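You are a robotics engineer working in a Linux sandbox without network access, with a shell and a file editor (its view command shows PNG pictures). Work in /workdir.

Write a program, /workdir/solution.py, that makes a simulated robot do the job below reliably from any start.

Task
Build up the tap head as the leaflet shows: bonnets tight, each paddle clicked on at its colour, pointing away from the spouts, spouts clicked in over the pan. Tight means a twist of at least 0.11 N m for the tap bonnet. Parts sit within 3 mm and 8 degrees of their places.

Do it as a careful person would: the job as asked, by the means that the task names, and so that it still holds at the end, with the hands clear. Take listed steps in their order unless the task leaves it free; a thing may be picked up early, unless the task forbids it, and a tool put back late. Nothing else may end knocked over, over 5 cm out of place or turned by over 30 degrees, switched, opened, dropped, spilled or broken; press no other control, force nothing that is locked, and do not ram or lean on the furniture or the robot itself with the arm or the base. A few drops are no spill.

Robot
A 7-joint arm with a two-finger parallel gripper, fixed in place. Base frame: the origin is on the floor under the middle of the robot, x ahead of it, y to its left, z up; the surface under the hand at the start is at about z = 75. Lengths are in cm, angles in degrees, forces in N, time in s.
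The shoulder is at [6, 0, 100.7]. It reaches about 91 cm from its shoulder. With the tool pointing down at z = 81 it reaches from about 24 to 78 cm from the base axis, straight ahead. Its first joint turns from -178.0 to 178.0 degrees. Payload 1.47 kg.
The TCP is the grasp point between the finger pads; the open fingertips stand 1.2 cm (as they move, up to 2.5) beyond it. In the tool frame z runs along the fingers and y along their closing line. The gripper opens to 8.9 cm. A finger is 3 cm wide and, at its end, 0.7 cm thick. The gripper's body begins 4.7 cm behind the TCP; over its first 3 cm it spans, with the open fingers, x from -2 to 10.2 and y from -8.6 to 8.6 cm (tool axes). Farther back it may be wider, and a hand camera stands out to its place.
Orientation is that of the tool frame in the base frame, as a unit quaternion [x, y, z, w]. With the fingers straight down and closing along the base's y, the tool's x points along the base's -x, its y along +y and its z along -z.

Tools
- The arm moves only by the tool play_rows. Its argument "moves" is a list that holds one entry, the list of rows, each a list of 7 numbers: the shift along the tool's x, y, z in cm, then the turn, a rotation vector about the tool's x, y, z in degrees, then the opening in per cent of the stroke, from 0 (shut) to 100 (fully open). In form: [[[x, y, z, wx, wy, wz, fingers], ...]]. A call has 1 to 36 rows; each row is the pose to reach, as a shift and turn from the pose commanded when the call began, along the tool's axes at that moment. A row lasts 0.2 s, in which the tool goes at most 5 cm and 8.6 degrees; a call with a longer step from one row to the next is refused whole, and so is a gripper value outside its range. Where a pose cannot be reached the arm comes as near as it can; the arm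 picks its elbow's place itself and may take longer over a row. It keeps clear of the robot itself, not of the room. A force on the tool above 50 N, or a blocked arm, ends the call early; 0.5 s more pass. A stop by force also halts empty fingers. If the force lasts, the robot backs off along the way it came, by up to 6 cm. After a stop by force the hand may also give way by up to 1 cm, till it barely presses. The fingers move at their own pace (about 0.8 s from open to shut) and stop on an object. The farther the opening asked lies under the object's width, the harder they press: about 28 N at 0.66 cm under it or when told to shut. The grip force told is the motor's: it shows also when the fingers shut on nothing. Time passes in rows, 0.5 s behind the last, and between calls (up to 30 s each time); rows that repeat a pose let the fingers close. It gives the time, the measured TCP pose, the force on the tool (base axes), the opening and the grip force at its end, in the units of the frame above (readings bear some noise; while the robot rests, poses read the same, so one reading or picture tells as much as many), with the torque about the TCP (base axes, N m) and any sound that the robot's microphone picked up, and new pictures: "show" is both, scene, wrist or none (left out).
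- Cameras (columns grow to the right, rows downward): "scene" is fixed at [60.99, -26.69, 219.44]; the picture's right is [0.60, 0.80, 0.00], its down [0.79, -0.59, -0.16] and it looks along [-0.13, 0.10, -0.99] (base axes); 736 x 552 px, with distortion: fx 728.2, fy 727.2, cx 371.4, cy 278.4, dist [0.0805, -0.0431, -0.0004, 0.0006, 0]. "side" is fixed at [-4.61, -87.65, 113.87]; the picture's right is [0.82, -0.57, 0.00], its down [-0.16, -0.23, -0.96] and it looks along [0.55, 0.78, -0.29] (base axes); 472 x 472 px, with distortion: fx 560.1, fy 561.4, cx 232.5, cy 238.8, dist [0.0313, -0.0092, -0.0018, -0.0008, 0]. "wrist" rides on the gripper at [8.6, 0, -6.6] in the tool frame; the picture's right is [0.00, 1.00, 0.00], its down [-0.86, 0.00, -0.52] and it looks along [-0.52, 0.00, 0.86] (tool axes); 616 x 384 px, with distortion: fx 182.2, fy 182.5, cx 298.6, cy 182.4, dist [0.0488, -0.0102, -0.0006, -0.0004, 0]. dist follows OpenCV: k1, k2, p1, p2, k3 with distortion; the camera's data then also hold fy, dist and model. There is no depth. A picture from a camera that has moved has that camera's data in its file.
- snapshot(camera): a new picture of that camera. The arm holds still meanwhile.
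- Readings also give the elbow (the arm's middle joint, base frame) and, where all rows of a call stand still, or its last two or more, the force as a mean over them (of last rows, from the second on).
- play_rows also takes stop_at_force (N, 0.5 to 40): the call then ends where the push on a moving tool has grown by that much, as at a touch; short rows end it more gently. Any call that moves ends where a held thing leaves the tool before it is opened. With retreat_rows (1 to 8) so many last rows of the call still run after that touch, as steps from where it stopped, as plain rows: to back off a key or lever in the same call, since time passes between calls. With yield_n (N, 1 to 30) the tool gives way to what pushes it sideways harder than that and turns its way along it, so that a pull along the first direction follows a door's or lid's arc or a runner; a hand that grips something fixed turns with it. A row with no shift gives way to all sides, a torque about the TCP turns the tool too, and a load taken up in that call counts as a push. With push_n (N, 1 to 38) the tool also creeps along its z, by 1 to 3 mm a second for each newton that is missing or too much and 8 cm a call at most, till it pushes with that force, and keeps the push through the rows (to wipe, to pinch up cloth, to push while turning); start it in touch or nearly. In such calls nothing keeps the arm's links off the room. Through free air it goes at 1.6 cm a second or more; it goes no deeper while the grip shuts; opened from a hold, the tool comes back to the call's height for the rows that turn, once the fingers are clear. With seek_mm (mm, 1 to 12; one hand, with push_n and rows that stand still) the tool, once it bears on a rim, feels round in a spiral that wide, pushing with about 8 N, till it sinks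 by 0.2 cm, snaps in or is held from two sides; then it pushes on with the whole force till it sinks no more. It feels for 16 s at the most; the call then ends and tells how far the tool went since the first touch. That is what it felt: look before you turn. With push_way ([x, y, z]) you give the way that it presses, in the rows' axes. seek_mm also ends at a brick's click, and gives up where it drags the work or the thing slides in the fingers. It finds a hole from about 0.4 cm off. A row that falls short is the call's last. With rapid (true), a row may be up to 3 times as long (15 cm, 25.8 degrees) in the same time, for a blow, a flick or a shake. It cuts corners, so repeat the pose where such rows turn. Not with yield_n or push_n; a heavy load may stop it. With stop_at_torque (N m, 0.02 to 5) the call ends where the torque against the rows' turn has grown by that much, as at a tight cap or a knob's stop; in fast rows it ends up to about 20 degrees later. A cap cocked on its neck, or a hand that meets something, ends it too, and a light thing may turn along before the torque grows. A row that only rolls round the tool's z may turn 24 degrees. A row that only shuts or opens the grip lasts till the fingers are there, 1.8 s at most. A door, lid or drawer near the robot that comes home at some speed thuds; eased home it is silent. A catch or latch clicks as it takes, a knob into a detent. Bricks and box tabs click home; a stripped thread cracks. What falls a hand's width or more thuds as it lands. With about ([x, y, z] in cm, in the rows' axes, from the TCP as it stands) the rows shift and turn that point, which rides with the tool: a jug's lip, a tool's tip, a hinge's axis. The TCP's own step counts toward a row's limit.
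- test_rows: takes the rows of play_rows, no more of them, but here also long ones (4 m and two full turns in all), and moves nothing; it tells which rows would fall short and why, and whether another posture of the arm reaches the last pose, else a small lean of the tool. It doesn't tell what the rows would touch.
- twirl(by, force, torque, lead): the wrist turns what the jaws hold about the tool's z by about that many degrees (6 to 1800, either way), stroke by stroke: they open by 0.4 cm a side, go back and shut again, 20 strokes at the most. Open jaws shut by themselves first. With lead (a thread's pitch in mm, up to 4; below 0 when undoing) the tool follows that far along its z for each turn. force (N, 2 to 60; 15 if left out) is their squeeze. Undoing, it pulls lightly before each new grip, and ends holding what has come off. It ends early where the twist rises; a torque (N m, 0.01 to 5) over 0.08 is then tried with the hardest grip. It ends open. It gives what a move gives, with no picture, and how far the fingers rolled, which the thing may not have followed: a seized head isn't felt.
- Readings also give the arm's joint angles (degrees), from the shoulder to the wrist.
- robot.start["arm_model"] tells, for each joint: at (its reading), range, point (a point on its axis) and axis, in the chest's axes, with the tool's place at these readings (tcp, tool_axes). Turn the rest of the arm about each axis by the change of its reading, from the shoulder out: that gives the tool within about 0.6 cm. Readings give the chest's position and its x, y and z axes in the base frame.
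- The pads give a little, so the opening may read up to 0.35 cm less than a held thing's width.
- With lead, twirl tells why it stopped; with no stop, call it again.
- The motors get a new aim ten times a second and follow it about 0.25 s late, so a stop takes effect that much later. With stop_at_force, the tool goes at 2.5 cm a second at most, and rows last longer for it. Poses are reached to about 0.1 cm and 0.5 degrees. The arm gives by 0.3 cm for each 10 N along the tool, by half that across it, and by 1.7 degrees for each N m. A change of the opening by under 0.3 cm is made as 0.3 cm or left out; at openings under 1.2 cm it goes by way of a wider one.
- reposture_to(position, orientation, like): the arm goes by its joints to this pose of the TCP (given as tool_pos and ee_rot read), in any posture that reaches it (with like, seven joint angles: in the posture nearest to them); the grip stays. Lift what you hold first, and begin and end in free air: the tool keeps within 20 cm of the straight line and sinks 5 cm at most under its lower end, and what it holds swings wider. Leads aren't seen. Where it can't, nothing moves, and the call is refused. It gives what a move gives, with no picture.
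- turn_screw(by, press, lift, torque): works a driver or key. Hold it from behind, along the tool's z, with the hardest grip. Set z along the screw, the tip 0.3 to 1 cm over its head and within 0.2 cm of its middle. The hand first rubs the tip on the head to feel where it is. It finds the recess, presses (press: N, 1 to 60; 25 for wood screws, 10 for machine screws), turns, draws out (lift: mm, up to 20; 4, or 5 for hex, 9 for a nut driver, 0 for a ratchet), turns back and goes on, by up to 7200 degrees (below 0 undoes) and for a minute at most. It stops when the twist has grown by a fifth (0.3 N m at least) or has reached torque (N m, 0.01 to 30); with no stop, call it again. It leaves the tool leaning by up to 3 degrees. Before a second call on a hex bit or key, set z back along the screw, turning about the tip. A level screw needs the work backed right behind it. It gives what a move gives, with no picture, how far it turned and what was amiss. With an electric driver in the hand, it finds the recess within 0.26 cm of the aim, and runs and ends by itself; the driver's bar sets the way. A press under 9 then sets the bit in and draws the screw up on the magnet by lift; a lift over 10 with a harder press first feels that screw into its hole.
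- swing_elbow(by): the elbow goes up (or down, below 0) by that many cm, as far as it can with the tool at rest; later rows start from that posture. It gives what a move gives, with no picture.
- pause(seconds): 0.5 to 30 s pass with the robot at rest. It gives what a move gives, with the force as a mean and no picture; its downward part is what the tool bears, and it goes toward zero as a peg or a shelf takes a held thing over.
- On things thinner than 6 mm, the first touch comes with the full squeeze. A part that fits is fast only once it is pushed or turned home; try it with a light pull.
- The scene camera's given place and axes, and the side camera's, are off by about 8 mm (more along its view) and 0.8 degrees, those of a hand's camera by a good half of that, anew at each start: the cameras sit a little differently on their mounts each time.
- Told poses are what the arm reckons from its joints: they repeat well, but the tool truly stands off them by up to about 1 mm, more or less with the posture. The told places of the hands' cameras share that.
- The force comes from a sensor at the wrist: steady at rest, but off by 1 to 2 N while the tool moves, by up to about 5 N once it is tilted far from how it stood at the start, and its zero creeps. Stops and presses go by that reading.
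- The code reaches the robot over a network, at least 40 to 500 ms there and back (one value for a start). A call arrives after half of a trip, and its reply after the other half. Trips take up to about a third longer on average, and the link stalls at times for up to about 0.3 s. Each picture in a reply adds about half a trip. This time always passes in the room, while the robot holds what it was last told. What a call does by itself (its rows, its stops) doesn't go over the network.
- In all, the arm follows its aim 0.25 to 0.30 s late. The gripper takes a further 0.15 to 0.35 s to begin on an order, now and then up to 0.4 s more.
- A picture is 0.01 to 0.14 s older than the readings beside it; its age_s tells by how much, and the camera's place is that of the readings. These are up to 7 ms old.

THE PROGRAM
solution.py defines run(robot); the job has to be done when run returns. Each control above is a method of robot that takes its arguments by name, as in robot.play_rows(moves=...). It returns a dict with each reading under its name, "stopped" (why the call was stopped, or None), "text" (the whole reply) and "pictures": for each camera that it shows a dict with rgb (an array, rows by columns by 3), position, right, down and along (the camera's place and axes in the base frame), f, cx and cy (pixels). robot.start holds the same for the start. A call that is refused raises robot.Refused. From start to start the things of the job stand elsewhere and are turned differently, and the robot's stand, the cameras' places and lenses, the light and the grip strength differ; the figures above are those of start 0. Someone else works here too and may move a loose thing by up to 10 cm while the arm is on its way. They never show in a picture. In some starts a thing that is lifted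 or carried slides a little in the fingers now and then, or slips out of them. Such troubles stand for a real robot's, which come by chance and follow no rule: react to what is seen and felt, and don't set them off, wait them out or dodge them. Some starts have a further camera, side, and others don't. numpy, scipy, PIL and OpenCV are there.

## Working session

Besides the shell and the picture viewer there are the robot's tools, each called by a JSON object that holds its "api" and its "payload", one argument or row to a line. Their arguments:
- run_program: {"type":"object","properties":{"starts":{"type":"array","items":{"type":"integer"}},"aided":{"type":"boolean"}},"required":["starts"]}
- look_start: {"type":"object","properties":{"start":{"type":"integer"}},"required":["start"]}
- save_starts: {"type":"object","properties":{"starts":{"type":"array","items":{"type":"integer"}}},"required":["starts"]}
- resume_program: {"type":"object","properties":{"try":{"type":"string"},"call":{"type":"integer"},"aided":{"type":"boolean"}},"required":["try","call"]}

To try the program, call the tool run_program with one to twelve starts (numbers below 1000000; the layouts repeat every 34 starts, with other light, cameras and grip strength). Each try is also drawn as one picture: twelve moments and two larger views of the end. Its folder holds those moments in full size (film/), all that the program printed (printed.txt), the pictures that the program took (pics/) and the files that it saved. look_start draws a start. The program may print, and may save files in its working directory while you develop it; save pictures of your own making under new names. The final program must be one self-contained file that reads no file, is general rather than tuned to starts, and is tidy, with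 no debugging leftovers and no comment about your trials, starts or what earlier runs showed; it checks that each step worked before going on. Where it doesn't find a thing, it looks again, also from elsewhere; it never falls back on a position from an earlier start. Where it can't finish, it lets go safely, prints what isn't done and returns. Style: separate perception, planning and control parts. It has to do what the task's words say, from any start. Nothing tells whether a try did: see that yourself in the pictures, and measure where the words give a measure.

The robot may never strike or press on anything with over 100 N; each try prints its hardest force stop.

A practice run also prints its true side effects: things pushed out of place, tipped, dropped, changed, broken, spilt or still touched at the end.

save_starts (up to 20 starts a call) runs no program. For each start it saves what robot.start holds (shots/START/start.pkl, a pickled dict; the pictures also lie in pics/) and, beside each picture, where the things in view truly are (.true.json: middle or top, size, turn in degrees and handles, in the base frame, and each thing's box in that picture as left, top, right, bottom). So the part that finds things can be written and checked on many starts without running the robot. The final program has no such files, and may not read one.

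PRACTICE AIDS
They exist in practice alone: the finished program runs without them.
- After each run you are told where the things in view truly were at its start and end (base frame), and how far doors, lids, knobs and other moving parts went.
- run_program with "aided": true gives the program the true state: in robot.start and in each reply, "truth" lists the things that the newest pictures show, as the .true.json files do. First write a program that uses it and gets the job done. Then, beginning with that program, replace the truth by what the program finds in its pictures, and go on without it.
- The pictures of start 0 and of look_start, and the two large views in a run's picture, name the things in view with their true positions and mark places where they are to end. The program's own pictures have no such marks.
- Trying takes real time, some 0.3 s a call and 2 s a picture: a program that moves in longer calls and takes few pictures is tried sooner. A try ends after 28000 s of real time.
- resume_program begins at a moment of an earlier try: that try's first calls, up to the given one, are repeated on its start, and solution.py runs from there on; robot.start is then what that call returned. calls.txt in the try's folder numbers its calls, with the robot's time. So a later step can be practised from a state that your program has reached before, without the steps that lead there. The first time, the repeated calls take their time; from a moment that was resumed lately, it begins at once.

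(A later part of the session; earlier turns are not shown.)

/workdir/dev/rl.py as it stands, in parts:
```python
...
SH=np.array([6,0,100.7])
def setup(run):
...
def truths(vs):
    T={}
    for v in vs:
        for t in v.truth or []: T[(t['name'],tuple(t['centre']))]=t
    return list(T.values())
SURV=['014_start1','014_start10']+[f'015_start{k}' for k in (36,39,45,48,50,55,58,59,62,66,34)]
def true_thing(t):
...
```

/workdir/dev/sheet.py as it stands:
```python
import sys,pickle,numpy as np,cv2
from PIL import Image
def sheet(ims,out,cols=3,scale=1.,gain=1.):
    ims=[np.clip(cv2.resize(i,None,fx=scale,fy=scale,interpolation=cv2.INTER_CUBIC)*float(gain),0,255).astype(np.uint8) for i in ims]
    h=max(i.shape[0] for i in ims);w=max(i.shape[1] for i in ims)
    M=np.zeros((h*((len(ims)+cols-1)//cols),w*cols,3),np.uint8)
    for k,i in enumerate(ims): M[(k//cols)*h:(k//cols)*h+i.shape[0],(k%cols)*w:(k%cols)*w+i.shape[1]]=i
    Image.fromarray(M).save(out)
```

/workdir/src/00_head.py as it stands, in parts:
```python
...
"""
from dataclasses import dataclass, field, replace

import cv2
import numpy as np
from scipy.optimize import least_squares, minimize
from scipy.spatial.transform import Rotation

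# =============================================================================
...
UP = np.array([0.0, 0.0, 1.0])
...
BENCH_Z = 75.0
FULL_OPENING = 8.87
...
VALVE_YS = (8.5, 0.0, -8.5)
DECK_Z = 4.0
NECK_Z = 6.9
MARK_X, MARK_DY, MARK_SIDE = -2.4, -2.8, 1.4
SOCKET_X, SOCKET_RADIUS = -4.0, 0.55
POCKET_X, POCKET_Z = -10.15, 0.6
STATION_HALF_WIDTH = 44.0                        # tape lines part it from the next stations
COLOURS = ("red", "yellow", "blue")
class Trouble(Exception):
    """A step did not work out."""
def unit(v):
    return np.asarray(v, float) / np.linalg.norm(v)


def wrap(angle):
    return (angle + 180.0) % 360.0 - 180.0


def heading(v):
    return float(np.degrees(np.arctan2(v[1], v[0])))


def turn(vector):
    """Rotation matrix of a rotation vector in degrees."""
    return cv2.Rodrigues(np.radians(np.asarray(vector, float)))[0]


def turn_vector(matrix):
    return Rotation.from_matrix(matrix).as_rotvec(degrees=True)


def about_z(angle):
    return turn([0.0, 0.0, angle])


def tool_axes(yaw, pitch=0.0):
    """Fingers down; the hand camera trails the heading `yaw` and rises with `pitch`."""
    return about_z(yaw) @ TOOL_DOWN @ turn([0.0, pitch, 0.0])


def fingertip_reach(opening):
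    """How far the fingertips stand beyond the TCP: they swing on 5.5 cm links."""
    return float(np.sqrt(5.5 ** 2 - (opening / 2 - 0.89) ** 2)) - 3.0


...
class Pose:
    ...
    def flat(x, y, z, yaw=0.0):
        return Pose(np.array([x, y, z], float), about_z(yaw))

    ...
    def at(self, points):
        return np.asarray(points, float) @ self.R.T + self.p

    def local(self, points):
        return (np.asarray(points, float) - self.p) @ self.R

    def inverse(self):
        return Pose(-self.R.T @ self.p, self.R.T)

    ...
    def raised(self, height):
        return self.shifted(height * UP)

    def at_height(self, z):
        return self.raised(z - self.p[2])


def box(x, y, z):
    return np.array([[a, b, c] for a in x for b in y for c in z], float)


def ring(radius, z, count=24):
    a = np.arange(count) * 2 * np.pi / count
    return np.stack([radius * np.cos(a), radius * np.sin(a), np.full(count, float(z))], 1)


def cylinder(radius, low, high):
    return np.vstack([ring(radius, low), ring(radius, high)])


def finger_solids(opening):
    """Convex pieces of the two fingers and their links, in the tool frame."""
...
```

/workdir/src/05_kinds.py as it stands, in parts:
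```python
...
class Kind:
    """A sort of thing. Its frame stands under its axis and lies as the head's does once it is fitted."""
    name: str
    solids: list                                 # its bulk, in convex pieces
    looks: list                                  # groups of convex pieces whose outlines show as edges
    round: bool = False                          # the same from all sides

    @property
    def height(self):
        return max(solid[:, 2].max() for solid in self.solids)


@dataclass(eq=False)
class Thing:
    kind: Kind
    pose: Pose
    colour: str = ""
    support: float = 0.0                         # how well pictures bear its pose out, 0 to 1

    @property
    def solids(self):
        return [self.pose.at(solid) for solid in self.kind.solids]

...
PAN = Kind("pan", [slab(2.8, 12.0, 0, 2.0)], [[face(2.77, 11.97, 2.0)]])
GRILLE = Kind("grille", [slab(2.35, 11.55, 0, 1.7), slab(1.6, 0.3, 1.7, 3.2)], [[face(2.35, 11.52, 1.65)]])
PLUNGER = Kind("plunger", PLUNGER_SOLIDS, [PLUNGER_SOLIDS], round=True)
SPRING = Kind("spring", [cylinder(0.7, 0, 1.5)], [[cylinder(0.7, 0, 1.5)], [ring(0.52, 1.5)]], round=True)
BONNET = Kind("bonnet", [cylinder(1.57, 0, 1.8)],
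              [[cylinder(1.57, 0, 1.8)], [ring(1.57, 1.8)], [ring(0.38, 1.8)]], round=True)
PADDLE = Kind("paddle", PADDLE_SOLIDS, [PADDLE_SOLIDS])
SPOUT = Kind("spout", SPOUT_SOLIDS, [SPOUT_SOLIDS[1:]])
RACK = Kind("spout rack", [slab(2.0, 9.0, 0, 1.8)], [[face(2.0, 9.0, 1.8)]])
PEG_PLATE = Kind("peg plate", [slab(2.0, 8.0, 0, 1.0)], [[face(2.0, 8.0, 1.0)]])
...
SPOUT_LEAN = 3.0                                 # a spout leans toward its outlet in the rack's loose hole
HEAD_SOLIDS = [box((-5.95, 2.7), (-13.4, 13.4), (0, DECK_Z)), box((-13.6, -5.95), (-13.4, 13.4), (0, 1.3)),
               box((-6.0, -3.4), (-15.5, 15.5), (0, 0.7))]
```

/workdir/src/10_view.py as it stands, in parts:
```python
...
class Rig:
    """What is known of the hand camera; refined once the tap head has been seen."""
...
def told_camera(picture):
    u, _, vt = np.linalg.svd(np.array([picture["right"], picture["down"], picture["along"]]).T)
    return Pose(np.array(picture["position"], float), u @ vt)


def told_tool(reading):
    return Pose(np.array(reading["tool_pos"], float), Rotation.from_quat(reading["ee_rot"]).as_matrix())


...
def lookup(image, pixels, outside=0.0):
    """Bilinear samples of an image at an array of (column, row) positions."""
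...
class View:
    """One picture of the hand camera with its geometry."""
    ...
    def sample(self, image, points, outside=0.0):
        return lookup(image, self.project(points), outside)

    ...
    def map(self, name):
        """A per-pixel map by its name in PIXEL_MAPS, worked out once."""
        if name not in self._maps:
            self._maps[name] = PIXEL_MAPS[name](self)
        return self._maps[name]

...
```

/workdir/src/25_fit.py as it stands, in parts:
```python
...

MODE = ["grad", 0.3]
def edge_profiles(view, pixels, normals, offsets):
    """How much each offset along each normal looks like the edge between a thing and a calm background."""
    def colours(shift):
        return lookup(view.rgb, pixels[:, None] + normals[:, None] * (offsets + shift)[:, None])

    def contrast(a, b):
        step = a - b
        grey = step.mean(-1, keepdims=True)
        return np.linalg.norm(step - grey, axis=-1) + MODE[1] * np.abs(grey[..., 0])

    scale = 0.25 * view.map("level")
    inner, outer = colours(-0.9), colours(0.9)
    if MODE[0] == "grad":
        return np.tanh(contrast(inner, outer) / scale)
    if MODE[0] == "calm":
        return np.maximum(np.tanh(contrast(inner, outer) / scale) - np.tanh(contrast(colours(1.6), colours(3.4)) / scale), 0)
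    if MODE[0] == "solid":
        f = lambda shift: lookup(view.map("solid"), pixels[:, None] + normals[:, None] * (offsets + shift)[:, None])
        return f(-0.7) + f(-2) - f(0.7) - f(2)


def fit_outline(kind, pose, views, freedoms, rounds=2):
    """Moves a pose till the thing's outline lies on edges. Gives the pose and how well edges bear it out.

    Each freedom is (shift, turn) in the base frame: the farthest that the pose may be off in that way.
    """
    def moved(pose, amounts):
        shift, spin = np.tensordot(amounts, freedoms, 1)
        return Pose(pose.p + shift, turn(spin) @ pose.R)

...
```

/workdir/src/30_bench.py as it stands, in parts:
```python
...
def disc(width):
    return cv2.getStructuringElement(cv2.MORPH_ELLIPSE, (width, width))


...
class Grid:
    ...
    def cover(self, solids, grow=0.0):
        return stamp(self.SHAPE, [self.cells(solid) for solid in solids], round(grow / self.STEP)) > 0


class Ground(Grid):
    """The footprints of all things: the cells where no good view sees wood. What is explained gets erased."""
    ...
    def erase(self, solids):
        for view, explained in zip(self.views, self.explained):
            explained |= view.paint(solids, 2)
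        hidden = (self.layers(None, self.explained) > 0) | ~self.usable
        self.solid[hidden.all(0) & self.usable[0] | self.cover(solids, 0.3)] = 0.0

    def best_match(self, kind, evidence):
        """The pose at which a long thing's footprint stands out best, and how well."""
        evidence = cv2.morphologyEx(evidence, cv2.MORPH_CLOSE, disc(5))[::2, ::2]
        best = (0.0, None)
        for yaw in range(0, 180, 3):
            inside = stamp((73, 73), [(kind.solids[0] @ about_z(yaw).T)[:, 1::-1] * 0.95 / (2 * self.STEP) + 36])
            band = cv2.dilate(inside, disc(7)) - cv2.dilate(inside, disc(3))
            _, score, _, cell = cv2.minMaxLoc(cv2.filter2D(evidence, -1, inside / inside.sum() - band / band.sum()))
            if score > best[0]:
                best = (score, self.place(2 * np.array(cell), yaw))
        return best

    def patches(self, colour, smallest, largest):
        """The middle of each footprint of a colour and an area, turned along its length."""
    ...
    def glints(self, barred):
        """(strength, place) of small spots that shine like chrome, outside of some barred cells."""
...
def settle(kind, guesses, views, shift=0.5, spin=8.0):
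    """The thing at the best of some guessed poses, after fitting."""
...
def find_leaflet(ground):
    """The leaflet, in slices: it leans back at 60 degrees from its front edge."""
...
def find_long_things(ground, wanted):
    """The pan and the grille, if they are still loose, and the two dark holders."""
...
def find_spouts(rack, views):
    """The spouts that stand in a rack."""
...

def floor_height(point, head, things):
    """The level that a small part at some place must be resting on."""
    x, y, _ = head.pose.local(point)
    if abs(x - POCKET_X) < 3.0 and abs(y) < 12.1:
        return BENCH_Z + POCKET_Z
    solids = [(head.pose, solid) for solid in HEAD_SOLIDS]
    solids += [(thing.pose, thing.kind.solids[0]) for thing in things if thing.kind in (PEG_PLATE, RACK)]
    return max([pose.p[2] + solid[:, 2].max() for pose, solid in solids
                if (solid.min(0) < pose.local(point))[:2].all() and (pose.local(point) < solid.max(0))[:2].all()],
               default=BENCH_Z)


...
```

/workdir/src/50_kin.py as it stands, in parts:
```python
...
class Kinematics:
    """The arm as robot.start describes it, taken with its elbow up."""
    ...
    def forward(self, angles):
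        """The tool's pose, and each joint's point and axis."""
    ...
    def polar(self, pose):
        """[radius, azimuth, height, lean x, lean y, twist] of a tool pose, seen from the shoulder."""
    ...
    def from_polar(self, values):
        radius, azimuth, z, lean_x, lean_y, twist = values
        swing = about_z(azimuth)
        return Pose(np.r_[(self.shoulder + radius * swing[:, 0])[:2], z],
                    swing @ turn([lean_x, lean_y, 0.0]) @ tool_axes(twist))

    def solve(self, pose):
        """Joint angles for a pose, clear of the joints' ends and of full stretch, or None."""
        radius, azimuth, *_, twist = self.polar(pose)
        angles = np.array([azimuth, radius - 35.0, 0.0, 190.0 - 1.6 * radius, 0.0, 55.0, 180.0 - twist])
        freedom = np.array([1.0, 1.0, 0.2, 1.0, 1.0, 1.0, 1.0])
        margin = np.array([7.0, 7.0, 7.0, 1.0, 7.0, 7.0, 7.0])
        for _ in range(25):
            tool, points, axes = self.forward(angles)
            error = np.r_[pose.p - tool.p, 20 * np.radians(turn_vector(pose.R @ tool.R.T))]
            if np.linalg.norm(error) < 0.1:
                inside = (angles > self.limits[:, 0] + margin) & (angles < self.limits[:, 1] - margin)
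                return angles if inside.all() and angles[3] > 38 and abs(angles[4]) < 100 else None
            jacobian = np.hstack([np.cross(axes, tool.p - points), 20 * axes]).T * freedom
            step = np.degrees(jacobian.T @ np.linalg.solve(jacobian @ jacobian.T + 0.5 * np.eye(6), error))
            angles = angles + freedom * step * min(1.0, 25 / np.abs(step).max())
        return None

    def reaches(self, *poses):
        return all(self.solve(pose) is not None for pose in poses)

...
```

```bash
cd /workdir
python - <<'E'
import re
p='src/00_head.py'; s=open(p).read()
s=s.replace("from dataclasses import dataclass, field, replace\n","from dataclasses import dataclass, field, replace\nfrom functools import lru_cache\n")
s=s.replace("from scipy.optimize import least_squares, minimize\n","from scipy.optimize import least_squares\nfrom scipy.spatial import ConvexHull\n")
s=s.replace("NECK_Z = 6.9\n","NECK_Z = 6.9\nSTEM_Z = 9.2                                     # top of a seated plunger\n")
s=s.rstrip()+'''


HAND_BODY = [box((-2.0, 3.9), (-6.5, 6.5), (-7.7, -4.7)), box((3.9, 10.4), (-4.8, 4.8), (-9.5, -4.7)),
             box((-4.0, 5.0), (-6.0, 6.0), (-16.0, -7.7)), cylinder(4.8, -29.0, -16.0)]
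'''
open(p,'w').write(s)
p='src/05_kinds.py'; s=open(p).read()
i=s.index("HEAD_SOLIDS")
s=s[:i]+'''BLOCK = box((-5.95, 2.7), (-13.4, 13.4), (0, DECK_Z))
LUGS = box((-6.0, -3.4), (-15.5, 15.5), (0, 0.7))
POCKET = [box((-13.6, -5.95), (-13.4, 13.4), (0, POCKET_Z))] + [box(x, y, (0, 1.25)) for x, y in (
    ((-13.6, -13.1), (-13.4, 13.4)), ((-7.2, -5.95), (-13.4, 13.4)),
    ((-13.6, -5.95), (-13.4, -12.1)), ((-13.6, -5.95), (12.1, 13.4)))]
VALVES = [cylinder(radius, DECK_Z, top) + [0, y, 0] for y in VALVE_YS for radius, top in ((1.5, 5.5), (1.18, NECK_Z))]
TAP_HEAD = Kind("tap head", [BLOCK, LUGS] + POCKET + VALVES, [])


'''
s=s.replace('''    @property
    def upright(self):''','''    @property
    def middle(self):
        corners = np.vstack(self.solids)
        return (corners.min(0) + corners.max(0)) / 2

    @property
    def top(self):
        return np.vstack(self.solids)[:, 2].max()

    @property
    def name(self):
        return f"{self.colour} {self.kind.name}".strip()

    @property
    def upright(self):''')
open(p,'w').write(s)
p='src/25_fit.py'; s=open(p).read()
i=s.index('MODE = ['); j=s.index('def fit_outline')
s=s[:i]+'''def edge_profiles(view, pixels, normals, offsets):
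    """How much each offset along each normal looks like an edge; changes of hue count most."""
    inner, outer = (lookup(view.rgb, pixels[:, None] + normals[:, None] * (offsets + shift)[:, None])
                    for shift in (-0.9, 0.9))
    grey = (inner - outer).mean(-1, keepdims=True)
    contrast = np.linalg.norm(inner - outer - grey, axis=-1) + 0.3 * np.abs(grey[..., 0])
    return np.tanh(contrast / (0.25 * view.map("level")))


'''+s[j:]
open(p,'w').write(s.rstrip()+'\n')

p='src/30_bench.py'; s=open(p).read()
i=s.index('def floor_height')
s=s[:i]+'''def floor_height(point, things):
    """The level that a small part at some place must be resting on."""
    tops = [BENCH_Z]
    for thing in things:
        if thing.kind in (TAP_HEAD, PEG_PLATE, RACK, GRILLE):
            spot = thing.pose.local(point)[:2]
            tops += [thing.pose.p[2] + solid[:, 2].max() for solid in thing.kind.solids
                     if (solid.min(0)[:2] < spot).all() and (spot < solid.max(0)[:2]).all()]
    return max(tops)


def find_springs(ground, things):
    """Whatever shines like a spring. Only a close look tells for sure, and whether it stands or lies."""
    head = things[0]
    barred = [solid for thing in things[1:] if thing.kind is not PEG_PLATE for solid in thing.solids]
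    barred += [head.pose.at(BLOCK), head.pose.at(LUGS)]
    footprints = cv2.blur(ground.solid, (5, 5))
    found = []
    for strength, spot in ground.glints(ground.cover(barred, 0.3)):
        floor = floor_height(spot.p, things)
        if floor > BENCH_Z or lookup(footprints, ground.cells(spot.p[None]))[0] > 0.4:
            spring = settle(SPRING, [spot.at_height(floor)], ground.views)
            found.append(replace(spring, support=spring.support + strength))
    return [spring for spring in found if spring.support > 0.24]


@dataclass
class Stock:
    """What is known to be on the bench."""
    head: Head
    fixed: list                                  # the tap head and what has been fitted to it
    loose: list = field(default_factory=list)
    unknown: np.ndarray = None                   # heights of all else, on the Grid

    @property
    def things(self):
        return self.fixed + self.loose

    def beyond_tape(self, pose):
        return abs(self.head.pose.local(pose.p)[1]) - STATION_HALF_WIDTH

    def update(self, views):
        """Finds all things in and near the station anew."""
        ground = Ground(views, self.head)
        ground.erase([solid for thing in self.fixed for solid in thing.solids])
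        self.loose = find_leaflet(ground)
        ground.erase([solid for thing in self.loose for solid in thing.solids[::6]])
        self.loose += find_long_things(ground, {PAN, GRILLE, RACK, PEG_PLATE} - {thing.kind for thing in self.fixed})
        self.loose += [spout for rack in self.loose if rack.kind is RACK for spout in find_spouts(rack, views)]

        def keep(thing, least, colour=""):
            if thing.support > least and self.beyond_tape(thing.pose) < 10:
                self.loose.append(replace(thing, colour=colour))
                ground.erase(thing.solids)

        for colour in COLOURS:
            for spot in ground.patches(colour, 2.0, 20.0):
                guesses = [spot @ Pose.flat(0, 0, 0, yaw) @ Pose.flat(-1.7, 0, 0) for yaw in (0, 180)]
                keep(settle(PADDLE, guesses, views, 0.8, 15.0), 0.45, colour)
        for spot in ground.patches("orange", 0.4, 4.0):
            keep(settle(PLUNGER, [spot], views), 0.33)
        for spot in ground.patches("grey", 4.0, 12.0):
            keep(settle(BONNET, [spot], views), 0.4)
        for spring in find_springs(ground, self.things):
            keep(spring, 0.0)
        self.unknown = ground.heights()


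'''
s=s.replace('''    def best_match(self''','''    def heights(self):
        """How high the things not yet explained may be: up to where some view sees wood behind them."""
        heights = np.zeros(self.SHAPE, np.float32)
        cells = np.argwhere(cv2.morphologyEx(((self.solid > 0.5) & self.usable[0]).astype(np.uint8),
                                             cv2.MORPH_OPEN, disc(5)))
        woods = [cv2.erode(view.map("open") * (view.map("solid") < 0.3), disc(3)) for view in self.views]
        for level in (2.0, 3.5, 5.0, 8.0, 12.0, 17.0, 27.0):
            heights[tuple(cells.T)] = level
            points = self.frame.at(np.c_[cells * self.STEP - self.HALF, np.full(len(cells), level)])
            if len(cells):
                cells = cells[np.max([view.sample(wood, points) for view, wood in zip(self.views, woods)], 0) < 0.9]
        return heights

    def best_match(self''')
open(p,'w').write(s)
E
cat > src/55_plan.py <<'E'
# =============================================================================
# Planning: free space, grasps and routes
# =============================================================================

def skin(solids, spacing):
    """Points spread over the surface of some convex solids."""
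    points = []
    for solid in solids:
        lattice = box(*(np.linspace(a, b, 2 + int((b - a) / spacing)) for a, b in zip(solid.min(0), solid.max(0))))
        faces = ConvexHull(solid).equations
        depth = (lattice @ faces[:, :3].T + faces[:, 3]).max(1)
        points += [solid, lattice[(depth < 1e-6) & (depth > -0.4 * spacing)]]
    return np.vstack(points)


@lru_cache(maxsize=None)
def hand_points(opening):
    """Points on the fingers, and on the rest of the hand, in the tool frame."""
    solids = finger_solids(opening)
    return skin(solids[0:2] + solids[3:5], 0.6), skin([solids[2], solids[5]] + HAND_BODY, 1.6)


class Space(Grid):
    """How high things stand on the bench, and how far points stay from them."""
    MARGINS = np.array([0.0, 0.2, 0.4, 0.8, 1.4, 2.2])
    COLUMN = 12.0                                # radius kept free round the robot's own column

    def __init__(self, stock, shoulder, without):
        super().__init__(stock.head)
        self.shoulder = shoulder
        self.heights = np.zeros(self.SHAPE, np.float32)
        solids = [solid for thing in stock.things if thing is not without for solid in thing.solids]
        for solid in sorted(solids, key=lambda solid: solid[:, 2].max()):
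            hull = cv2.convexHull(np.round(self.cells(solid) * 16).astype(np.int32))
            cv2.fillConvexPoly(self.heights, hull, float(solid[:, 2].max() - self.frame.p[2]), shift=4)
        own = self.cover(without.solids if without else [], 1.2)
        self.heights = np.maximum(self.heights, stock.unknown * ~own)
        self.grown = [cv2.dilate(self.heights, disc(2 * round(margin / self.STEP) + 1)) for margin in self.MARGINS]

    def room(self, points, floor=-np.inf):
        """How far the nearest of some points stays from all that rises over a floor."""
        cells = np.round(self.cells(points)).astype(int)
        index = tuple(np.clip(cells[..., 1 - k], 0, self.SHAPE[k] - 1) for k in (0, 1))
        room = np.full(points.shape[:-1], -1.0)
        for margin, grown in zip(self.MARGINS, self.grown):
            tops = grown[index] + self.frame.p[2]
            room = np.maximum(room, np.minimum(np.where(tops > floor + 0.1, points[..., 2] - tops, 9.0), margin + 0.1))
        column = np.linalg.norm((points - self.shoulder)[..., :2], axis=-1) - self.COLUMN
        return np.minimum(room, column).min(-1)

    def free_spots(self):
        """Places on the bench, inside the station, with nothing near."""
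        free = cv2.distanceTransform((self.heights < 0.2).astype(np.uint8), cv2.DIST_L2, 5) * self.STEP
        spots = [self.frame.at([x, y, 0]) for x in np.arange(-16, 14, 2.0) for y in np.arange(-36, 37, 2.0)]
        return [(spot, float(lookup(free, self.cells(spot[None]))[0])) for spot in spots
                if 36 < np.linalg.norm((spot - self.shoulder)[:2]) < 62]


@dataclass(frozen=True)
class Hold:
    """How a sort of part is taken when it stands upright."""
    width: float                                 # between the pads
    tips: float                                  # height of the fingertips over its foot
    squeeze: float                               # how far under its width the jaws are sent
    yaws: tuple                                  # headings of the tool in the part's frame
    pitches: tuple
    offsets: tuple = (0.0,)                      # of the part from the middle of the pads
    slack: tuple = (0,)                          # turns that the closing jaws may give it


ALL_ROUND = tuple(range(0, 360, 10))
LEANS = (0, 12, -12, 24, 36, 48)
HOLDS = {
    PAN: Hold(5.6, 1.0, 0.7, (90, 270), (0, 10, -10)),
    GRILLE: Hold(0.6, 1.9, 0.6, (0, 180), (0, 10, -10, 20, -20)),
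    PLUNGER: Hold(0.6, 2.6, 0.6, ALL_ROUND, LEANS, (0.0, 0.6, -0.6, -1.0)),
    SPRING: Hold(1.4, 0.7, 0.35, ALL_ROUND, LEANS, (0.0, 0.5, -0.5, 0.8, -0.8, 1.1, -1.1)),
    BONNET: Hold(3.14, 0.4, 0.7, ALL_ROUND, LEANS, (0.0, 0.5, -0.5, -0.9)),
    PADDLE: Hold(2.16, 0.3, 0.7, (180, 173, 187, 0, 7, -7), LEANS + (-24,), (0.0, 0.5, -0.5, -0.9)),
    SPOUT: Hold(1.0, 4.9, 1.0, (180,), (0,), slack=(0, 8, -8, 16, -16)),
}


@dataclass(frozen=True)
class Grasp:
    tool: Pose                                   # the tool in the part's frame, once it is held
    width: float
    squeeze: float
    opening: float                               # on the way down to it
    cost: float
    rest: np.ndarray                             # how the part is turned when set down from this grasp
    slack: float = 0.0

    def on(self, pose):
        """Where the tool goes to take a part at a pose."""
        return Pose(pose.p, about_z(self.slack) @ pose.R) @ self.tool


def pinch(yaw, pitch, offset, tips, width):
    """The tool round the vertical through the origin, with the lowest corner of its pads at a height."""
    R = tool_axes(yaw, pitch)
    end = np.array([offset, 0.0, fingertip_reach(width)])
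    lowest = np.array([-1.5 * np.sign(pitch), 0.0, end[2]])
    return Pose(np.r_[-(R @ end)[:2], tips - (R @ lowest)[2]], R)


def pad_rise(pitch, offset):
    """How much higher than their lowest corner the pads meet a part."""
    return (1.5 + offset * np.sign(pitch)) * abs(np.sin(np.radians(pitch)))


def upright_grasps(kind):
    hold = HOLDS[kind]
    grasps = []
    for yaw, pitch, offset, slack in product(hold.yaws, hold.pitches, hold.offsets, hold.slack):
        if pad_rise(pitch, offset) < 0.55:
            tool = pinch(yaw, pitch, offset, hold.tips - 0.4 * pad_rise(pitch, offset), hold.width)
            skew = 0 if kind.round else abs(wrap(2 * yaw)) / 2 % 90
            cost = abs(pitch) / 15 + abs(offset) + (abs(slack) + skew) / 15
            for gap, more in ((1.6, 0.0), (0.7, 0.5)):
                grasps.append(Grasp(tool, hold.width, hold.squeeze, hold.width + gap, cost + more, np.eye(3), slack))
    return grasps


def lying_spring_grasps(spring):
    """By its sides, from which the hand can tip it upright, or else by its ends."""
    centre = spring.middle
    frame = spring.pose.inverse() @ Pose.flat(*centre[:2], centre[2] - 0.7, heading(spring.pose.R[:, 2]))
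    grasps = []
    for yaw, pitch, offset, tips, gap in product((0, 90, 180, 270), LEANS, (-1.0, -0.5, 0.0, 0.5, 1.0),
                                                 (0.12, 0.4, 0.75), (1.6, 0.7)):
        sides = yaw % 180 == 0
        width = 1.4 if sides else 1.5
        if tips + pad_rise(pitch, offset) < (0.5 if sides else 1.0):
            tool = frame @ pinch(yaw, pitch, offset, tips, width)
            tips_up = sides and pitch == 0 and offset < 0
            cost = abs(pitch) / 15 + tips + (1.6 - gap) / 2 + (offset + 1.0 if tips_up else 5.0 + abs(offset))
            rest = tool_axes(0, 62 if tips_up else pitch) @ tool.R.T
            grasps.append(Grasp(tool, width, 0.35, width + gap, cost, rest))
    return grasps


class Planner:
    """Plans for the bench as it is known, leaving out the part in question."""

    def __init__(self, kinematics, stock, without=None):
        self.kin = kinematics
        self.space = Space(stock, kinematics.shoulder, without)

    def strain(self, pose, opening, floor):
        """What a tool pose costs for want of room; infinite where the hand would touch something."""
        fingers, body = hand_points(round(opening, 1))
        body_room = self.space.room(pose.at(body))
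        finger_room = self.space.room(pose.at(fingers), floor)
        if body_room < 0.85 or finger_room < 0.04:
            return np.inf
        return 4 * max(0.9 - finger_room, 0) + (2.3 - body_room) + (abs(self.kin.polar(pose)[5] - 180) / 180) ** 2

    def reaches(self, *poses):
        """Whether the arm gets to some poses with its wrist clear of things."""
        for pose in poses:
            angles = self.kin.solve(pose)
            if angles is None or self.space.room(self.kin.forward(angles)[1][4] + ring(6.5, -6.0)) < 0.5:
                return False
        return True

    def grasps(self, thing):
        """The grasps of a part that have room and are in reach, the best first."""
        options = upright_grasps(thing.kind) if thing.upright else lying_spring_grasps(thing)
        floor = np.vstack(thing.solids)[:, 2].min()
        queue = [(grasp.cost, False, k) for k, grasp in enumerate(options)]
        heapq.heapify(queue)
        while queue:
            cost, weighed, k = heapq.heappop(queue)
            pose = options[k].on(thing.pose)
            if weighed:
                if self.reaches(pose, hover_over(thing, pose)):
                    yield options[k]
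            elif self.kin.may_reach(pose):
                strain = self.strain(pose, options[k].opening, floor)
                if np.isfinite(strain):
                    heapq.heappush(queue, (cost + strain, True, k))

    def best_goal(self, grasp, goals, lift):
        """Of some (cost, pose) for a held part, the best that the hand can bring it down to, or None."""
        ranked = [(cost + self.strain(pose @ grasp.tool, grasp.width + 0.8, np.inf), pose) for cost, pose in goals]
        for cost, pose in sorted(ranked, key=lambda entry: entry[0]):
            if np.isfinite(cost) and self.reaches(pose @ grasp.tool, (pose @ grasp.tool).raised(lift)):
                return pose
        return None

    def to_place(self, thing, place):
        """(grasp, the part's pose at its place) for fitting it in one go, or None."""
        turns = range(0, 360, 15) if thing.kind.round else (0, 180) if thing.kind in (PAN, GRILLE) else (0,)
        goals = [(0.0, place @ Pose.flat(0, 0, 0, yaw)) for yaw in turns]
        for grasp in islice(self.grasps(thing), 30 if thing.upright else 0):
            goal = self.best_goal(grasp, goals, 6.0)
            if goal:
                return grasp, goal
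        return None

    def to_free_spot(self, thing):
        """(grasp, the part's pose on a free spot) for setting it down where it is easier to take, or None."""
        for grasp in islice(self.grasps(thing), 8):
            goal = self.free_spot(thing.kind, grasp, thing.pose.p)
            if goal:
                return grasp, goal
        return None

    def free_spot(self, kind, grasp, near):
        """A pose on the bench, near some point, for a part held in a grasp."""
        corners = np.vstack(kind.solids) @ grasp.rest.T
        needed = np.linalg.norm(corners[:, :2], axis=1).max() + 2.0
        spots = [(np.linalg.norm(spot - near) / 25 + max(needed + 3 - free, 0), spot)
                 for spot, free in self.space.free_spots() if free > needed and np.linalg.norm((spot - near)[:2]) > 3]
        for _, spot in sorted(spots, key=lambda entry: entry[0])[:24:2]:
            outward = heading(spot - self.kin.shoulder)
            goals = [(0 if kind.round else abs(yaw) / 60, Pose(spot - corners[:, 2].min() * UP, about_z(outward + yaw) @ grasp.rest))
                     for yaw in range(-180, 180, 20)]
            goal = self.best_goal(grasp, goals, 6.0)
            if goal:
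                return goal
        return None

    def lookout(self, point, height, axes, mount):
        """A tool pose with the hand camera some height over a point, turned as near to some axes as can be."""
        outward = unit((point - self.kin.shoulder) * [1, 1, 0])
        turned = [axes] + [tool_axes(heading(outward) + 180 + yaw, pitch)
                           for pitch in (5, 20, 40) for yaw in (0, 45, -45, 90, -90)]
        options = [(np.linalg.norm(turn_vector(R @ axes.T)) / 60 + abs(back) / 3 + rise / 4,
                    Pose(point + (height + rise) * UP - back * outward - R @ mount.p, R))
                   for R in turned for back in (0, 3, -3, 6, -6, 10, 15) for rise in (0, 3, 7)]
        for _, pose in sorted(options, key=lambda entry: entry[0]):
            x, y, z = (pose @ mount).local(point)
            if abs(y) < 0.75 * z and abs(x) < z and self.kin.may_reach(pose) and self.clear([pose], FULL_OPENING) \
                    and self.reaches(pose):
                return pose
        raise Trouble("no pose to look from")

    def clear(self, poses, opening, load=()):
        fingers, body = hand_points(round(opening, 1))
        points = np.vstack([fingers[::3], body, *load])
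        return all(self.space.room(pose.at(points)) > 1.45 for pose in poses)

    def route(self, start, goal, wrist, opening, load=()):
        """A path that goes up as far as needed, sweeps round the robot and comes straight down."""
        for height, (inner, outer) in product((0, 10, 13, 17, 22, 28, 34), ((0, 99), (34, 64), (40, 52))):
            ends = [pose.at_height(max(pose.p[2], BENCH_Z + height)) for pose in (start, goal)]
            vias = [self.kin.within(pose, inner, outer) for pose in ends]
            for first, last in ((ends[0], ends[1]), (start, ends[1]), (ends[0], goal), (start, goal)):
                sweep = self.kin.sweep([first, *vias, last], wrist)
                if self.clear(sweep[::-1], opening, load) and self.reaches(first, *sweep[::-4]):
                    return cornered(line(start, first), sweep, line(last, goal))
        raise Trouble("no free way for the arm")


def hover_over(thing, grasp_pose):
    """The pose above a grasp from which the hand camera sees the part beyond the fingertips."""
    tips = grasp_pose.at([0, 0, 2.5])[2]
    return grasp_pose.raised(thing.top + 4.0 - tips)


E
python - <<'E'
p='/workdir/src/00_head.py'; s=open(p).read()
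s=s.replace("from dataclasses","import heapq\nfrom dataclasses",1).replace("from functools import lru_cache\n","from functools import lru_cache\nfrom itertools import islice, product\n")
open(p,'w').write(s)
p='/workdir/src/50_kin.py'; s=open(p).read()
s=s.replace('''                return angles if inside.all() and angles[3] > 38 and abs(angles[4]) < 100 else None''',
'''                return angles if inside.all() and angles[3] > 38 and abs(angles[4]) < 100 and angles[5] > 18 else None''')
i=s.index("    def reaches(self")
s=s[:i]+'''    def may_reach(self, pose):
        """A quick first test: how far from the shoulder the wrist would have to be."""
        return np.linalg.norm(pose.at([0, 0, -24.7]) - self.shoulder) < 76.0

    def reaches(self, *poses):
        return all(self.solve(pose) is not None for pose in poses)

    def within(self, pose, inner, outer):
        """A pose brought to between two distances from the robot; there the tool needs no lean."""
        values = self.polar(pose)
        if not inner <= values[0] <= outer:
            values[0] = np.clip(values[0], inner, outer)
            values[3:5] *= 0.5
        return self.from_polar(values)

    def sweep(self, stations, wrist):
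        """Poses along arcs round the shoulder, through some stations, that keep the wrist within its range."""
        values = [self.polar(pose) for pose in stations]
        values[0][5] += 360 * round((180 - wrist - values[0][5]) / 360)
        for k in range(1, len(values) // 2):
            values[k][5] = values[0][5] + wrap(values[k][5] - values[0][5])
        poses = []
        for a, b in zip(values, values[1:]):
            b[1] = a[1] + wrap(b[1] - a[1])
            size = np.abs(b - a) @ [1 / 2, max(a[0], b[0]) / 110, 1 / 2, 1 / 3, 1 / 3, 1 / 3]
            count = int(size + 0.999)
            poses += [self.from_polar(a + (b - a) * k / count) for k in range(1, count + 1)]
        return poses or stations[-1:]


def line(start, goal, step=2.0):
    """Poses along a straight move."""
    shift, spin = goal.p - start.p, turn_vector(goal.R @ start.R.T)
    count = int(max(np.linalg.norm(shift) / step, np.linalg.norm(spin) / 3.0) + 0.999)
    return [Pose(start.p + shift * k / count, turn(spin * k / count) @ start.R) for k in range(1, count + 1)]


def cornered(*legs):
    """One path of several legs; the pose between two legs is given twice, so that it is met."""
    return [pose for leg in legs for pose in leg + leg[-1:]][:-1]


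'''
open(p,'w').write(s)
E
cat > src/70_arm.py <<'E'
# =============================================================================
# Control: the arm
# =============================================================================

class Arm:
    """Turns poses in the base frame into calls of the robot, and keeps track of what it was told."""

    def __init__(self, robot):
        self.robot = robot
        self.reading = robot.start
        self.kinematics = Kinematics(robot.start)
        self.aim = told_tool(robot.start)
        self.grip = FULL_OPENING
        self.mounts = [self.aim.inverse() @ told_camera(robot.start["pictures"]["wrist"])]
        self.rig = Rig(self.mounts[0])
        self.sounds = []

    @property
    def pose(self):
        return told_tool(self.reading)

    @property
    def opening(self):
        return self.reading["opening"]

    @property
    def wrist(self):
        return self.reading["joint angles"][6]

    @property
    def force(self):
        return np.array(self.reading.get("mean force", self.reading["ft_force"]), float)

    def call(self, control, **arguments):
        """Any control that gives readings. True if it ran to its end."""
        try:
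            self.reading = getattr(self.robot, control)(**arguments)
        except self.robot.Refused as refusal:
            raise Trouble(f"{control} was refused: {refusal}") from None
        self.aim = self.pose
        self.sounds += [text for text in self.reading["text"].splitlines() if text.startswith("heard")]
        return not self.reading["stopped"]

    def look(self):
        """A picture. Its told place is steadier than the readings, so the aim is taken from it."""
        view = View(self.robot.snapshot(camera="wrist")["pictures"]["wrist"], self.opening, self.rig)
        self.mounts.append(self.pose.inverse() @ view.told)
        self.rig.mount = Pose(np.median([mount.p for mount in self.mounts], 0),
                              Rotation.from_matrix([mount.R for mount in self.mounts]).mean().as_matrix())
        self.aim = view.tool
        return view

    def row(self, pose):
        relative = self.aim.inverse() @ pose
        return np.r_[relative.p, turn_vector(relative.R), np.clip(100 * self.grip / FULL_OPENING, 0, 100)]

    def play(self, poses, **options):
        """One call of play_rows. True if it ran to its end."""
        whole = self.call("play_rows", moves=[[self.row(pose).tolist() for pose in poses]], **options)
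        if whole and not {"push_n", "yield_n"} & set(options):
            self.aim = poses[-1]
        return whole

    def follow(self, poses, speed=4.6):
        """Runs through a path in free air in few calls; a pose given twice is a corner to be met."""
        path = list(poses)
        while path:
            rows, last = [], np.zeros(6)
            while path and len(rows) < 35 and np.linalg.norm(last[3:]) < 150:
                pose = path.pop(0)
                while path and path[0] is not pose and (not rows or rows[-1] is not pose):
                    step = self.row(path[0])[:6] - last
                    if np.linalg.norm(step[:3]) > speed or np.linalg.norm(step[3:]) > 8.0:
                        break
                    pose = path.pop(0)
                rows.append(pose)
                last = self.row(pose)[:6]
            if not self.play(rows + rows[-1:] * (not path)):
                raise Trouble("the arm was stopped: " + str(self.reading["stopped"]))
            off = self.aim.inverse() @ self.pose
            if np.linalg.norm(off.p) > 0.3 or np.linalg.norm(turn_vector(off.R)) > 0.8:
                self.aim = self.pose
                if np.linalg.norm(off.p) > 1.5 or np.linalg.norm(turn_vector(off.R)) > 5:
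                    raise Trouble("the arm fell short of a pose")

    def move(self, goal, speed=4.6):
        self.follow(line(self.aim, goal, min(speed, 2.0) / 1.01), speed)

    def fly(self, goal, height):
        """Up to a height that clears everything, round to the goal and down to it."""
        start, above = (pose.at_height(max(height, pose.p[2])) for pose in (self.aim, goal))
        self.follow(cornered(line(self.aim, start), self.kinematics.sweep([start, above], self.wrist), line(above, goal)))

    def feel(self, goal, step=0.15, force=3.0):
        """Creeps to a pose. True if it met something on the way."""
        poses = line(self.aim, goal, step)
        return not all(self.play(poses[k:k + 36], stop_at_force=force) for k in range(0, len(poses), 36))

    def set_grip(self, opening):
        self.grip = max(opening, 0.0)
        self.play([self.aim] * 3)

    def press(self, force, rows=4, **options):
        """Pushes straight down with a force."""
        self.play([self.aim] * rows, push_n=force, push_way=(self.aim.R.T @ -UP).tolist(), **options)

    def roll(self, angle, step, **options):
        """Turns the tool round its own axis. Gives how far it got."""
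        before, count = self.wrist, int(np.ceil(abs(angle) / step))
        rows = [[0, 0, 0, 0, 0, angle * k / count, self.row(self.aim)[6]] for k in range(1, count + 1)]
        start = self.pose
        self.call("play_rows", moves=[rows], **options)
        turned = heading((start.inverse() @ self.pose).R[:, 0])
        return turned + 360 * round((self.wrist - before - turned) / 360)

    def raise_elbow(self):
        """Brings the elbow back on top once it has wandered, so that no joint nears its end."""
        if abs(self.reading["joint angles"][2]) > 40:
            self.call("swing_elbow", by=25)

    def reposture(self, goal):
        """Goes by the joints to a pose high in the air, in the posture that the plans count on."""
        angles = self.kinematics.solve(goal)
        self.call("reposture_to", position=goal.p.tolist(), orientation=Rotation.from_matrix(goal.R).as_quat().tolist(),
                  like=angles.tolist())


E
python dev/build.py lib; cat > /tmp/a.py <<'E'
from rl import *
import time,os
kin=None
for run in SURV:
    log,vs,rig,head=setup(run); sv=[v for v in vs if 'survey' in v.where or 'calibrate' in v.where]
    kin=Kinematics(log[0][2])
    st=Stock(head,[Thing(TAP_HEAD,head.pose)]); t0=time.time(); st.update(sv); t1=time.time()
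    T=[true_thing(t) for t in truths(vs)]
    out=[]
    places={PAN:(POCKET_X,0,.6),GRILLE:(POCKET_X,0,1),PLUNGER:(0,8.5,4.6),SPRING:(0,0,6.3),BONNET:(0,0,6.6),PADDLE:(0,0,7.8),SPOUT:(-4,0,2.7)}
    for t in T:
        if t.kind is SPRING and min(np.linalg.norm(t.middle-h.middle) for h in st.loose if h.kind is SPRING)>.5: out.append('MISS spring')
    for h in st.loose:
        if h.kind in places:
            tr=min([t for t in T if t.kind is h.kind],key=lambda t:np.linalg.norm(t.middle-h.middle))
            if np.linalg.norm(tr.middle-h.middle)>1 and h.kind is not SPOUT: out.append(f'f{head.pose.local(h.pose.p)[:2].round().astype(int).tolist()}{h.support:.2f}'); continue
            if not tr.upright: h.pose=tr.pose
            P=Planner(kin,st,h); p=P.to_place(h,head.spot(*places[h.kind])); tag=''
            if not p: p=P.to_free_spot(h); tag='STAGE'
            if not p: out.append(f'NONE {h.name}'); continue
            g=p[0]
            if g.cost>1.2 or tag: out.append(f'{tag} {h.kind.name} r{np.linalg.norm((h.pose.p-SH)[:2]):.0f} c{g.cost:.1f}')
            try:
                pick=g.on(h.pose); lo=P.lookout(np.r_[h.pose.p[:2],h.top],12,pick.R,rig.mount); hv=hover_over(h,pick)
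                P.route(hv,(p[1]@g.tool).raised(6),180-kin.polar(hv)[5],g.width,[skin([g.tool.inverse().at(s) for s in h.kind.solids],1.5)])
                Planner(kin,st).route(lo,hv,180-kin.polar(lo)[5],g.opening)
            except Trouble as e: out.append(f'{h.name}: {e}')
    print(run[4:],f"{t1-t0:.1f}+{time.time()-t1:.1f}s",' | '.join(out))
    if run==SURV[1]:
        H=Planner(kin,st).space.heights; cv2.imwrite('v/h.png',cv2.resize(cv2.applyColorMap((np.sqrt(H/27)*255).astype(np.uint8),cv2.COLORMAP_TURBO)[::-1,::-1],None,fx=1.6,fy=1.6))
E
dev/py /tmp/a.py
```

```text
start1 4.6+5.0s f[-13, -12]0.34 | f[-13, 12]0.34 | f[-12, -51]0.33 | f[-10, 53]0.43 | f[-9, 52]0.63 | f[-9, 49]0.48 | f[-2, -52]0.35 | f[4, 50]0.57
start10 4.3+6.3s MISS spring | f[5, 54]0.48 | f[-14, 20]0.25 | f[-13, -51]0.47 | f[-13, 12]0.31 | f[-13, -12]0.33 | f[-12, 11]0.27 | f[-10, 53]0.45 | f[-10, 50]0.61 | f[-2, -52]0.31 | f[0, 22]0.24 | f[4, 50]0.55 | spring: no free way for the arm
start36 4.3+4.9s  paddle r62 c1.3 | blue paddle: no free way for the arm | f[-13, -12]0.30 | f[-13, 12]0.31 | f[-13, -51]0.40 | f[-13, 21]0.25 | f[-10, 53]0.37 | f[-9, 52]0.62 | f[-9, 49]0.42 | f[-3, -51]0.29 | f[4, 50]0.45 | NONE spring
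start39 4.7+4.2s  paddle r65 c2.7 | STAGE paddle r79 c2.1 |  bonnet r80 c4.1 | f[-22, 47]0.38 | f[-13, -51]0.44 | f[-13, -12]0.31 | f[-13, 12]0.30 | f[-10, 50]0.55 | f[-10, 53]0.40 | f[-3, -51]0.29 | f[4, 50]0.47 | f[7, 54]0.53 | f[12, 54]0.34
start45 3.9+3.6s NONE grille |  bonnet r67 c1.3 | NONE spring | f[-13, 12]0.28 | f[-13, -50]0.35 | f[-13, -12]0.26 | f[-10, 53]0.36 | f[-10, 50]0.57 | f[-2, -52]0.29 | f[4, 50]0.46
start48 4.8+4.3s f[-23, 47]0.33 | f[-13, -12]0.32 | f[-13, 12]0.32 | f[-13, -51]0.38 | f[-10, 53]0.42 | f[-10, 50]0.52 | f[-9, 49]0.40 | f[-2, -52]0.34 | f[4, 50]0.43 | f[7, 54]0.49
start50 5.0+5.4s NONE yellow paddle |  paddle r72 c2.6 | f[-8, 49]0.38 | f[-18, 23]0.25 | f[-13, -12]0.30 | f[-13, 12]0.30 | f[-13, -54]0.36 | f[-12, -51]0.42 | f[-10, 50]0.50 | f[-10, 53]0.42 | f[-3, 25]0.24 | f[-2, -52]0.28 | f[4, 50]0.47
start55 4.3+5.5s  plunger r79 c4.2 | f[-13, 12]0.30 | f[-13, -12]0.35 | f[-13, -51]0.45 | STAGE spring r40 c6.2 | f[-10, 53]0.42 | f[-10, 50]0.51 | STAGE spring r42 c5.8 | f[-2, -52]0.30 | f[4, 50]0.50 | f[6, 54]0.55
start58 4.5+3.8s NONE grille | NONE yellow paddle | f[-23, 47]0.32 | STAGE spring r42 c6.8 | f[-13, -51]0.40 | f[-13, -12]0.30 | f[-13, 12]0.29 | f[-10, 53]0.40 | f[-10, 50]0.54 | f[-2, -52]0.32 | f[4, 50]0.45
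start59 4.3+3.6s  bonnet r83 c3.3 | f[-23, 47]0.31 | f[-13, -12]0.29 | f[-13, 12]0.30 | f[-13, -51]0.46 | f[-10, 53]0.42 | f[-10, 50]0.55 | f[-2, -52]0.33 | f[4, 50]0.44
start62 4.4+6.8s grille: no free way for the arm |  plunger r81 c3.0 | NONE bonnet | f[-13, -12]0.31 | f[-13, 12]0.31 | f[-12, -51]0.44 | f[-13, 21]0.25 | f[-10, 53]0.39 | f[-10, 50]0.61 | STAGE spring r56 c6.8 | f[-2, -52]0.35 | f[4, 50]0.43 | f[5, 43]0.48
start66 4.4+5.1s blue paddle: no free way for the arm |  plunger r83 c3.0 | f[-23, 47]0.34 | f[-13, 12]0.28 | f[-13, -12]0.29 | f[-13, -51]0.41 | f[-10, 53]0.39 | f[-9, 51]0.62 | f[-2, -52]0.29 | f[4, 50]0.50 |  spring r84 c3.2
start34 4.0+4.1s  paddle r55 c1.3 |  paddle r65 c1.8 | f[-23, 47]0.33 | f[-13, 12]0.27 | f[-13, -12]0.28 | f[-13, -51]0.39 | f[-10, 53]0.41 | f[-10, 50]0.55 | f[-2, -51]0.30 | f[4, 50]0.48
```

View /workdir/v/h.png

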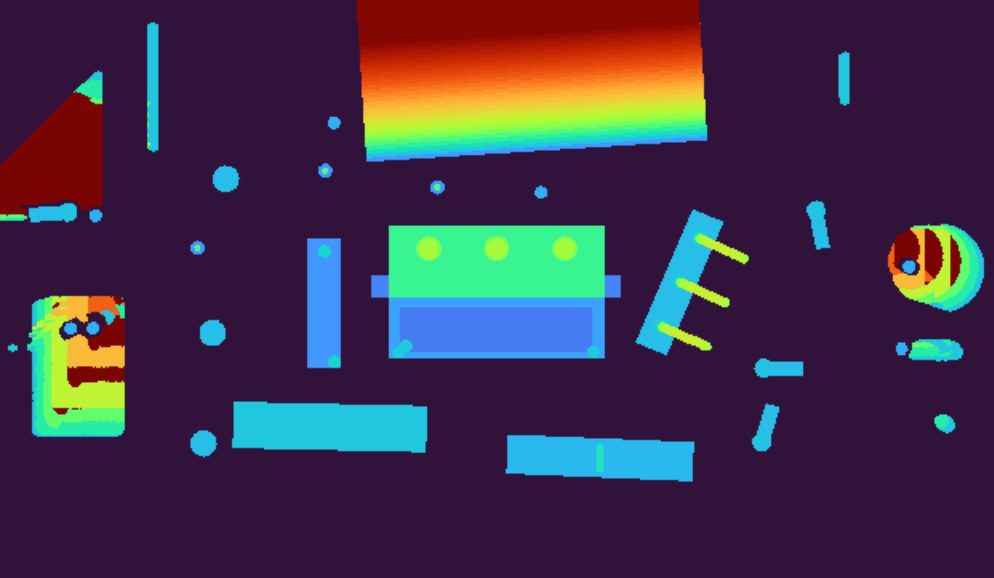

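```bash
cd /workdir; cat > /tmp/b.py <<'E'
from rl import *
import time,os
def stock_of(run):
    log,vs,rig,head=setup(run); sv=[v for v in vs if 'survey' in v.where or 'calibrate' in v.where]
    st=Stock(head,[Thing(TAP_HEAD,head.pose)]); st.update(sv); return st,Kinematics(log[0][2]),[true_thing(t) for t in truths(vs)]
ims=[]
for run,name in (('015_start36','spring'),('015_start45','grille'),('015_start45','spring'),('015_start50','yellow paddle'),('015_start58','yellow paddle'),('015_start62','bonnet')):
    st,kin,T=stock_of(run)
    for h in st.loose:
        if h.name==name and st.beyond_tape(h.pose)<3:
            tr=min([t for t in T if t.kind is h.kind],key=lambda t:np.linalg.norm(t.middle-h.middle))
            if np.linalg.norm(tr.middle-h.middle)>1: continue
            if not tr.upright: h.pose=tr.pose
            P=Planner(kin,st,h)
            if next(P.grasps(h),None) is None:
                print(run,name,h.upright,st.head.pose.local(h.pose.p).round(1),kin.polar(h.pose)[:2].round(),round(h.pose.yaw))
                H=P.space.heights; im=cv2.applyColorMap((np.sqrt(H/27)*255).astype(np.uint8),cv2.COLORMAP_TURBO)
                for s in h.solids: cv2.polylines(im,[cv2.convexHull(P.space.cells(s).round().astype(np.int32))],True,(255,255,255))
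                c=P.space.cells(h.pose.p); ims.append(cv2.getRectSubPix(im,(140,140),tuple(c))[::-1,::-1,::-1])
sheet(ims,'v/h2.png',3,2.2)
E
dev/py /tmp/b.py
```

```text
015_start36 spring True [ 9.6 43.  -0. ] [80. 43.] 0
015_start45 grille True [-24.6 -20.    0. ] [ 25. -10.] 177
015_start45 spring False [-15.   10.9   0.8] [44. 38.] 129
015_start50 yellow paddle True [ -6.  -41.1   0. ] [ 50. -30.] -28
015_start58 yellow paddle True [-12.5 -31.9   0. ] [52. 14.] -145
015_start62 bonnet True [-2.4 44.3  0. ] [80. 49.] -100
```

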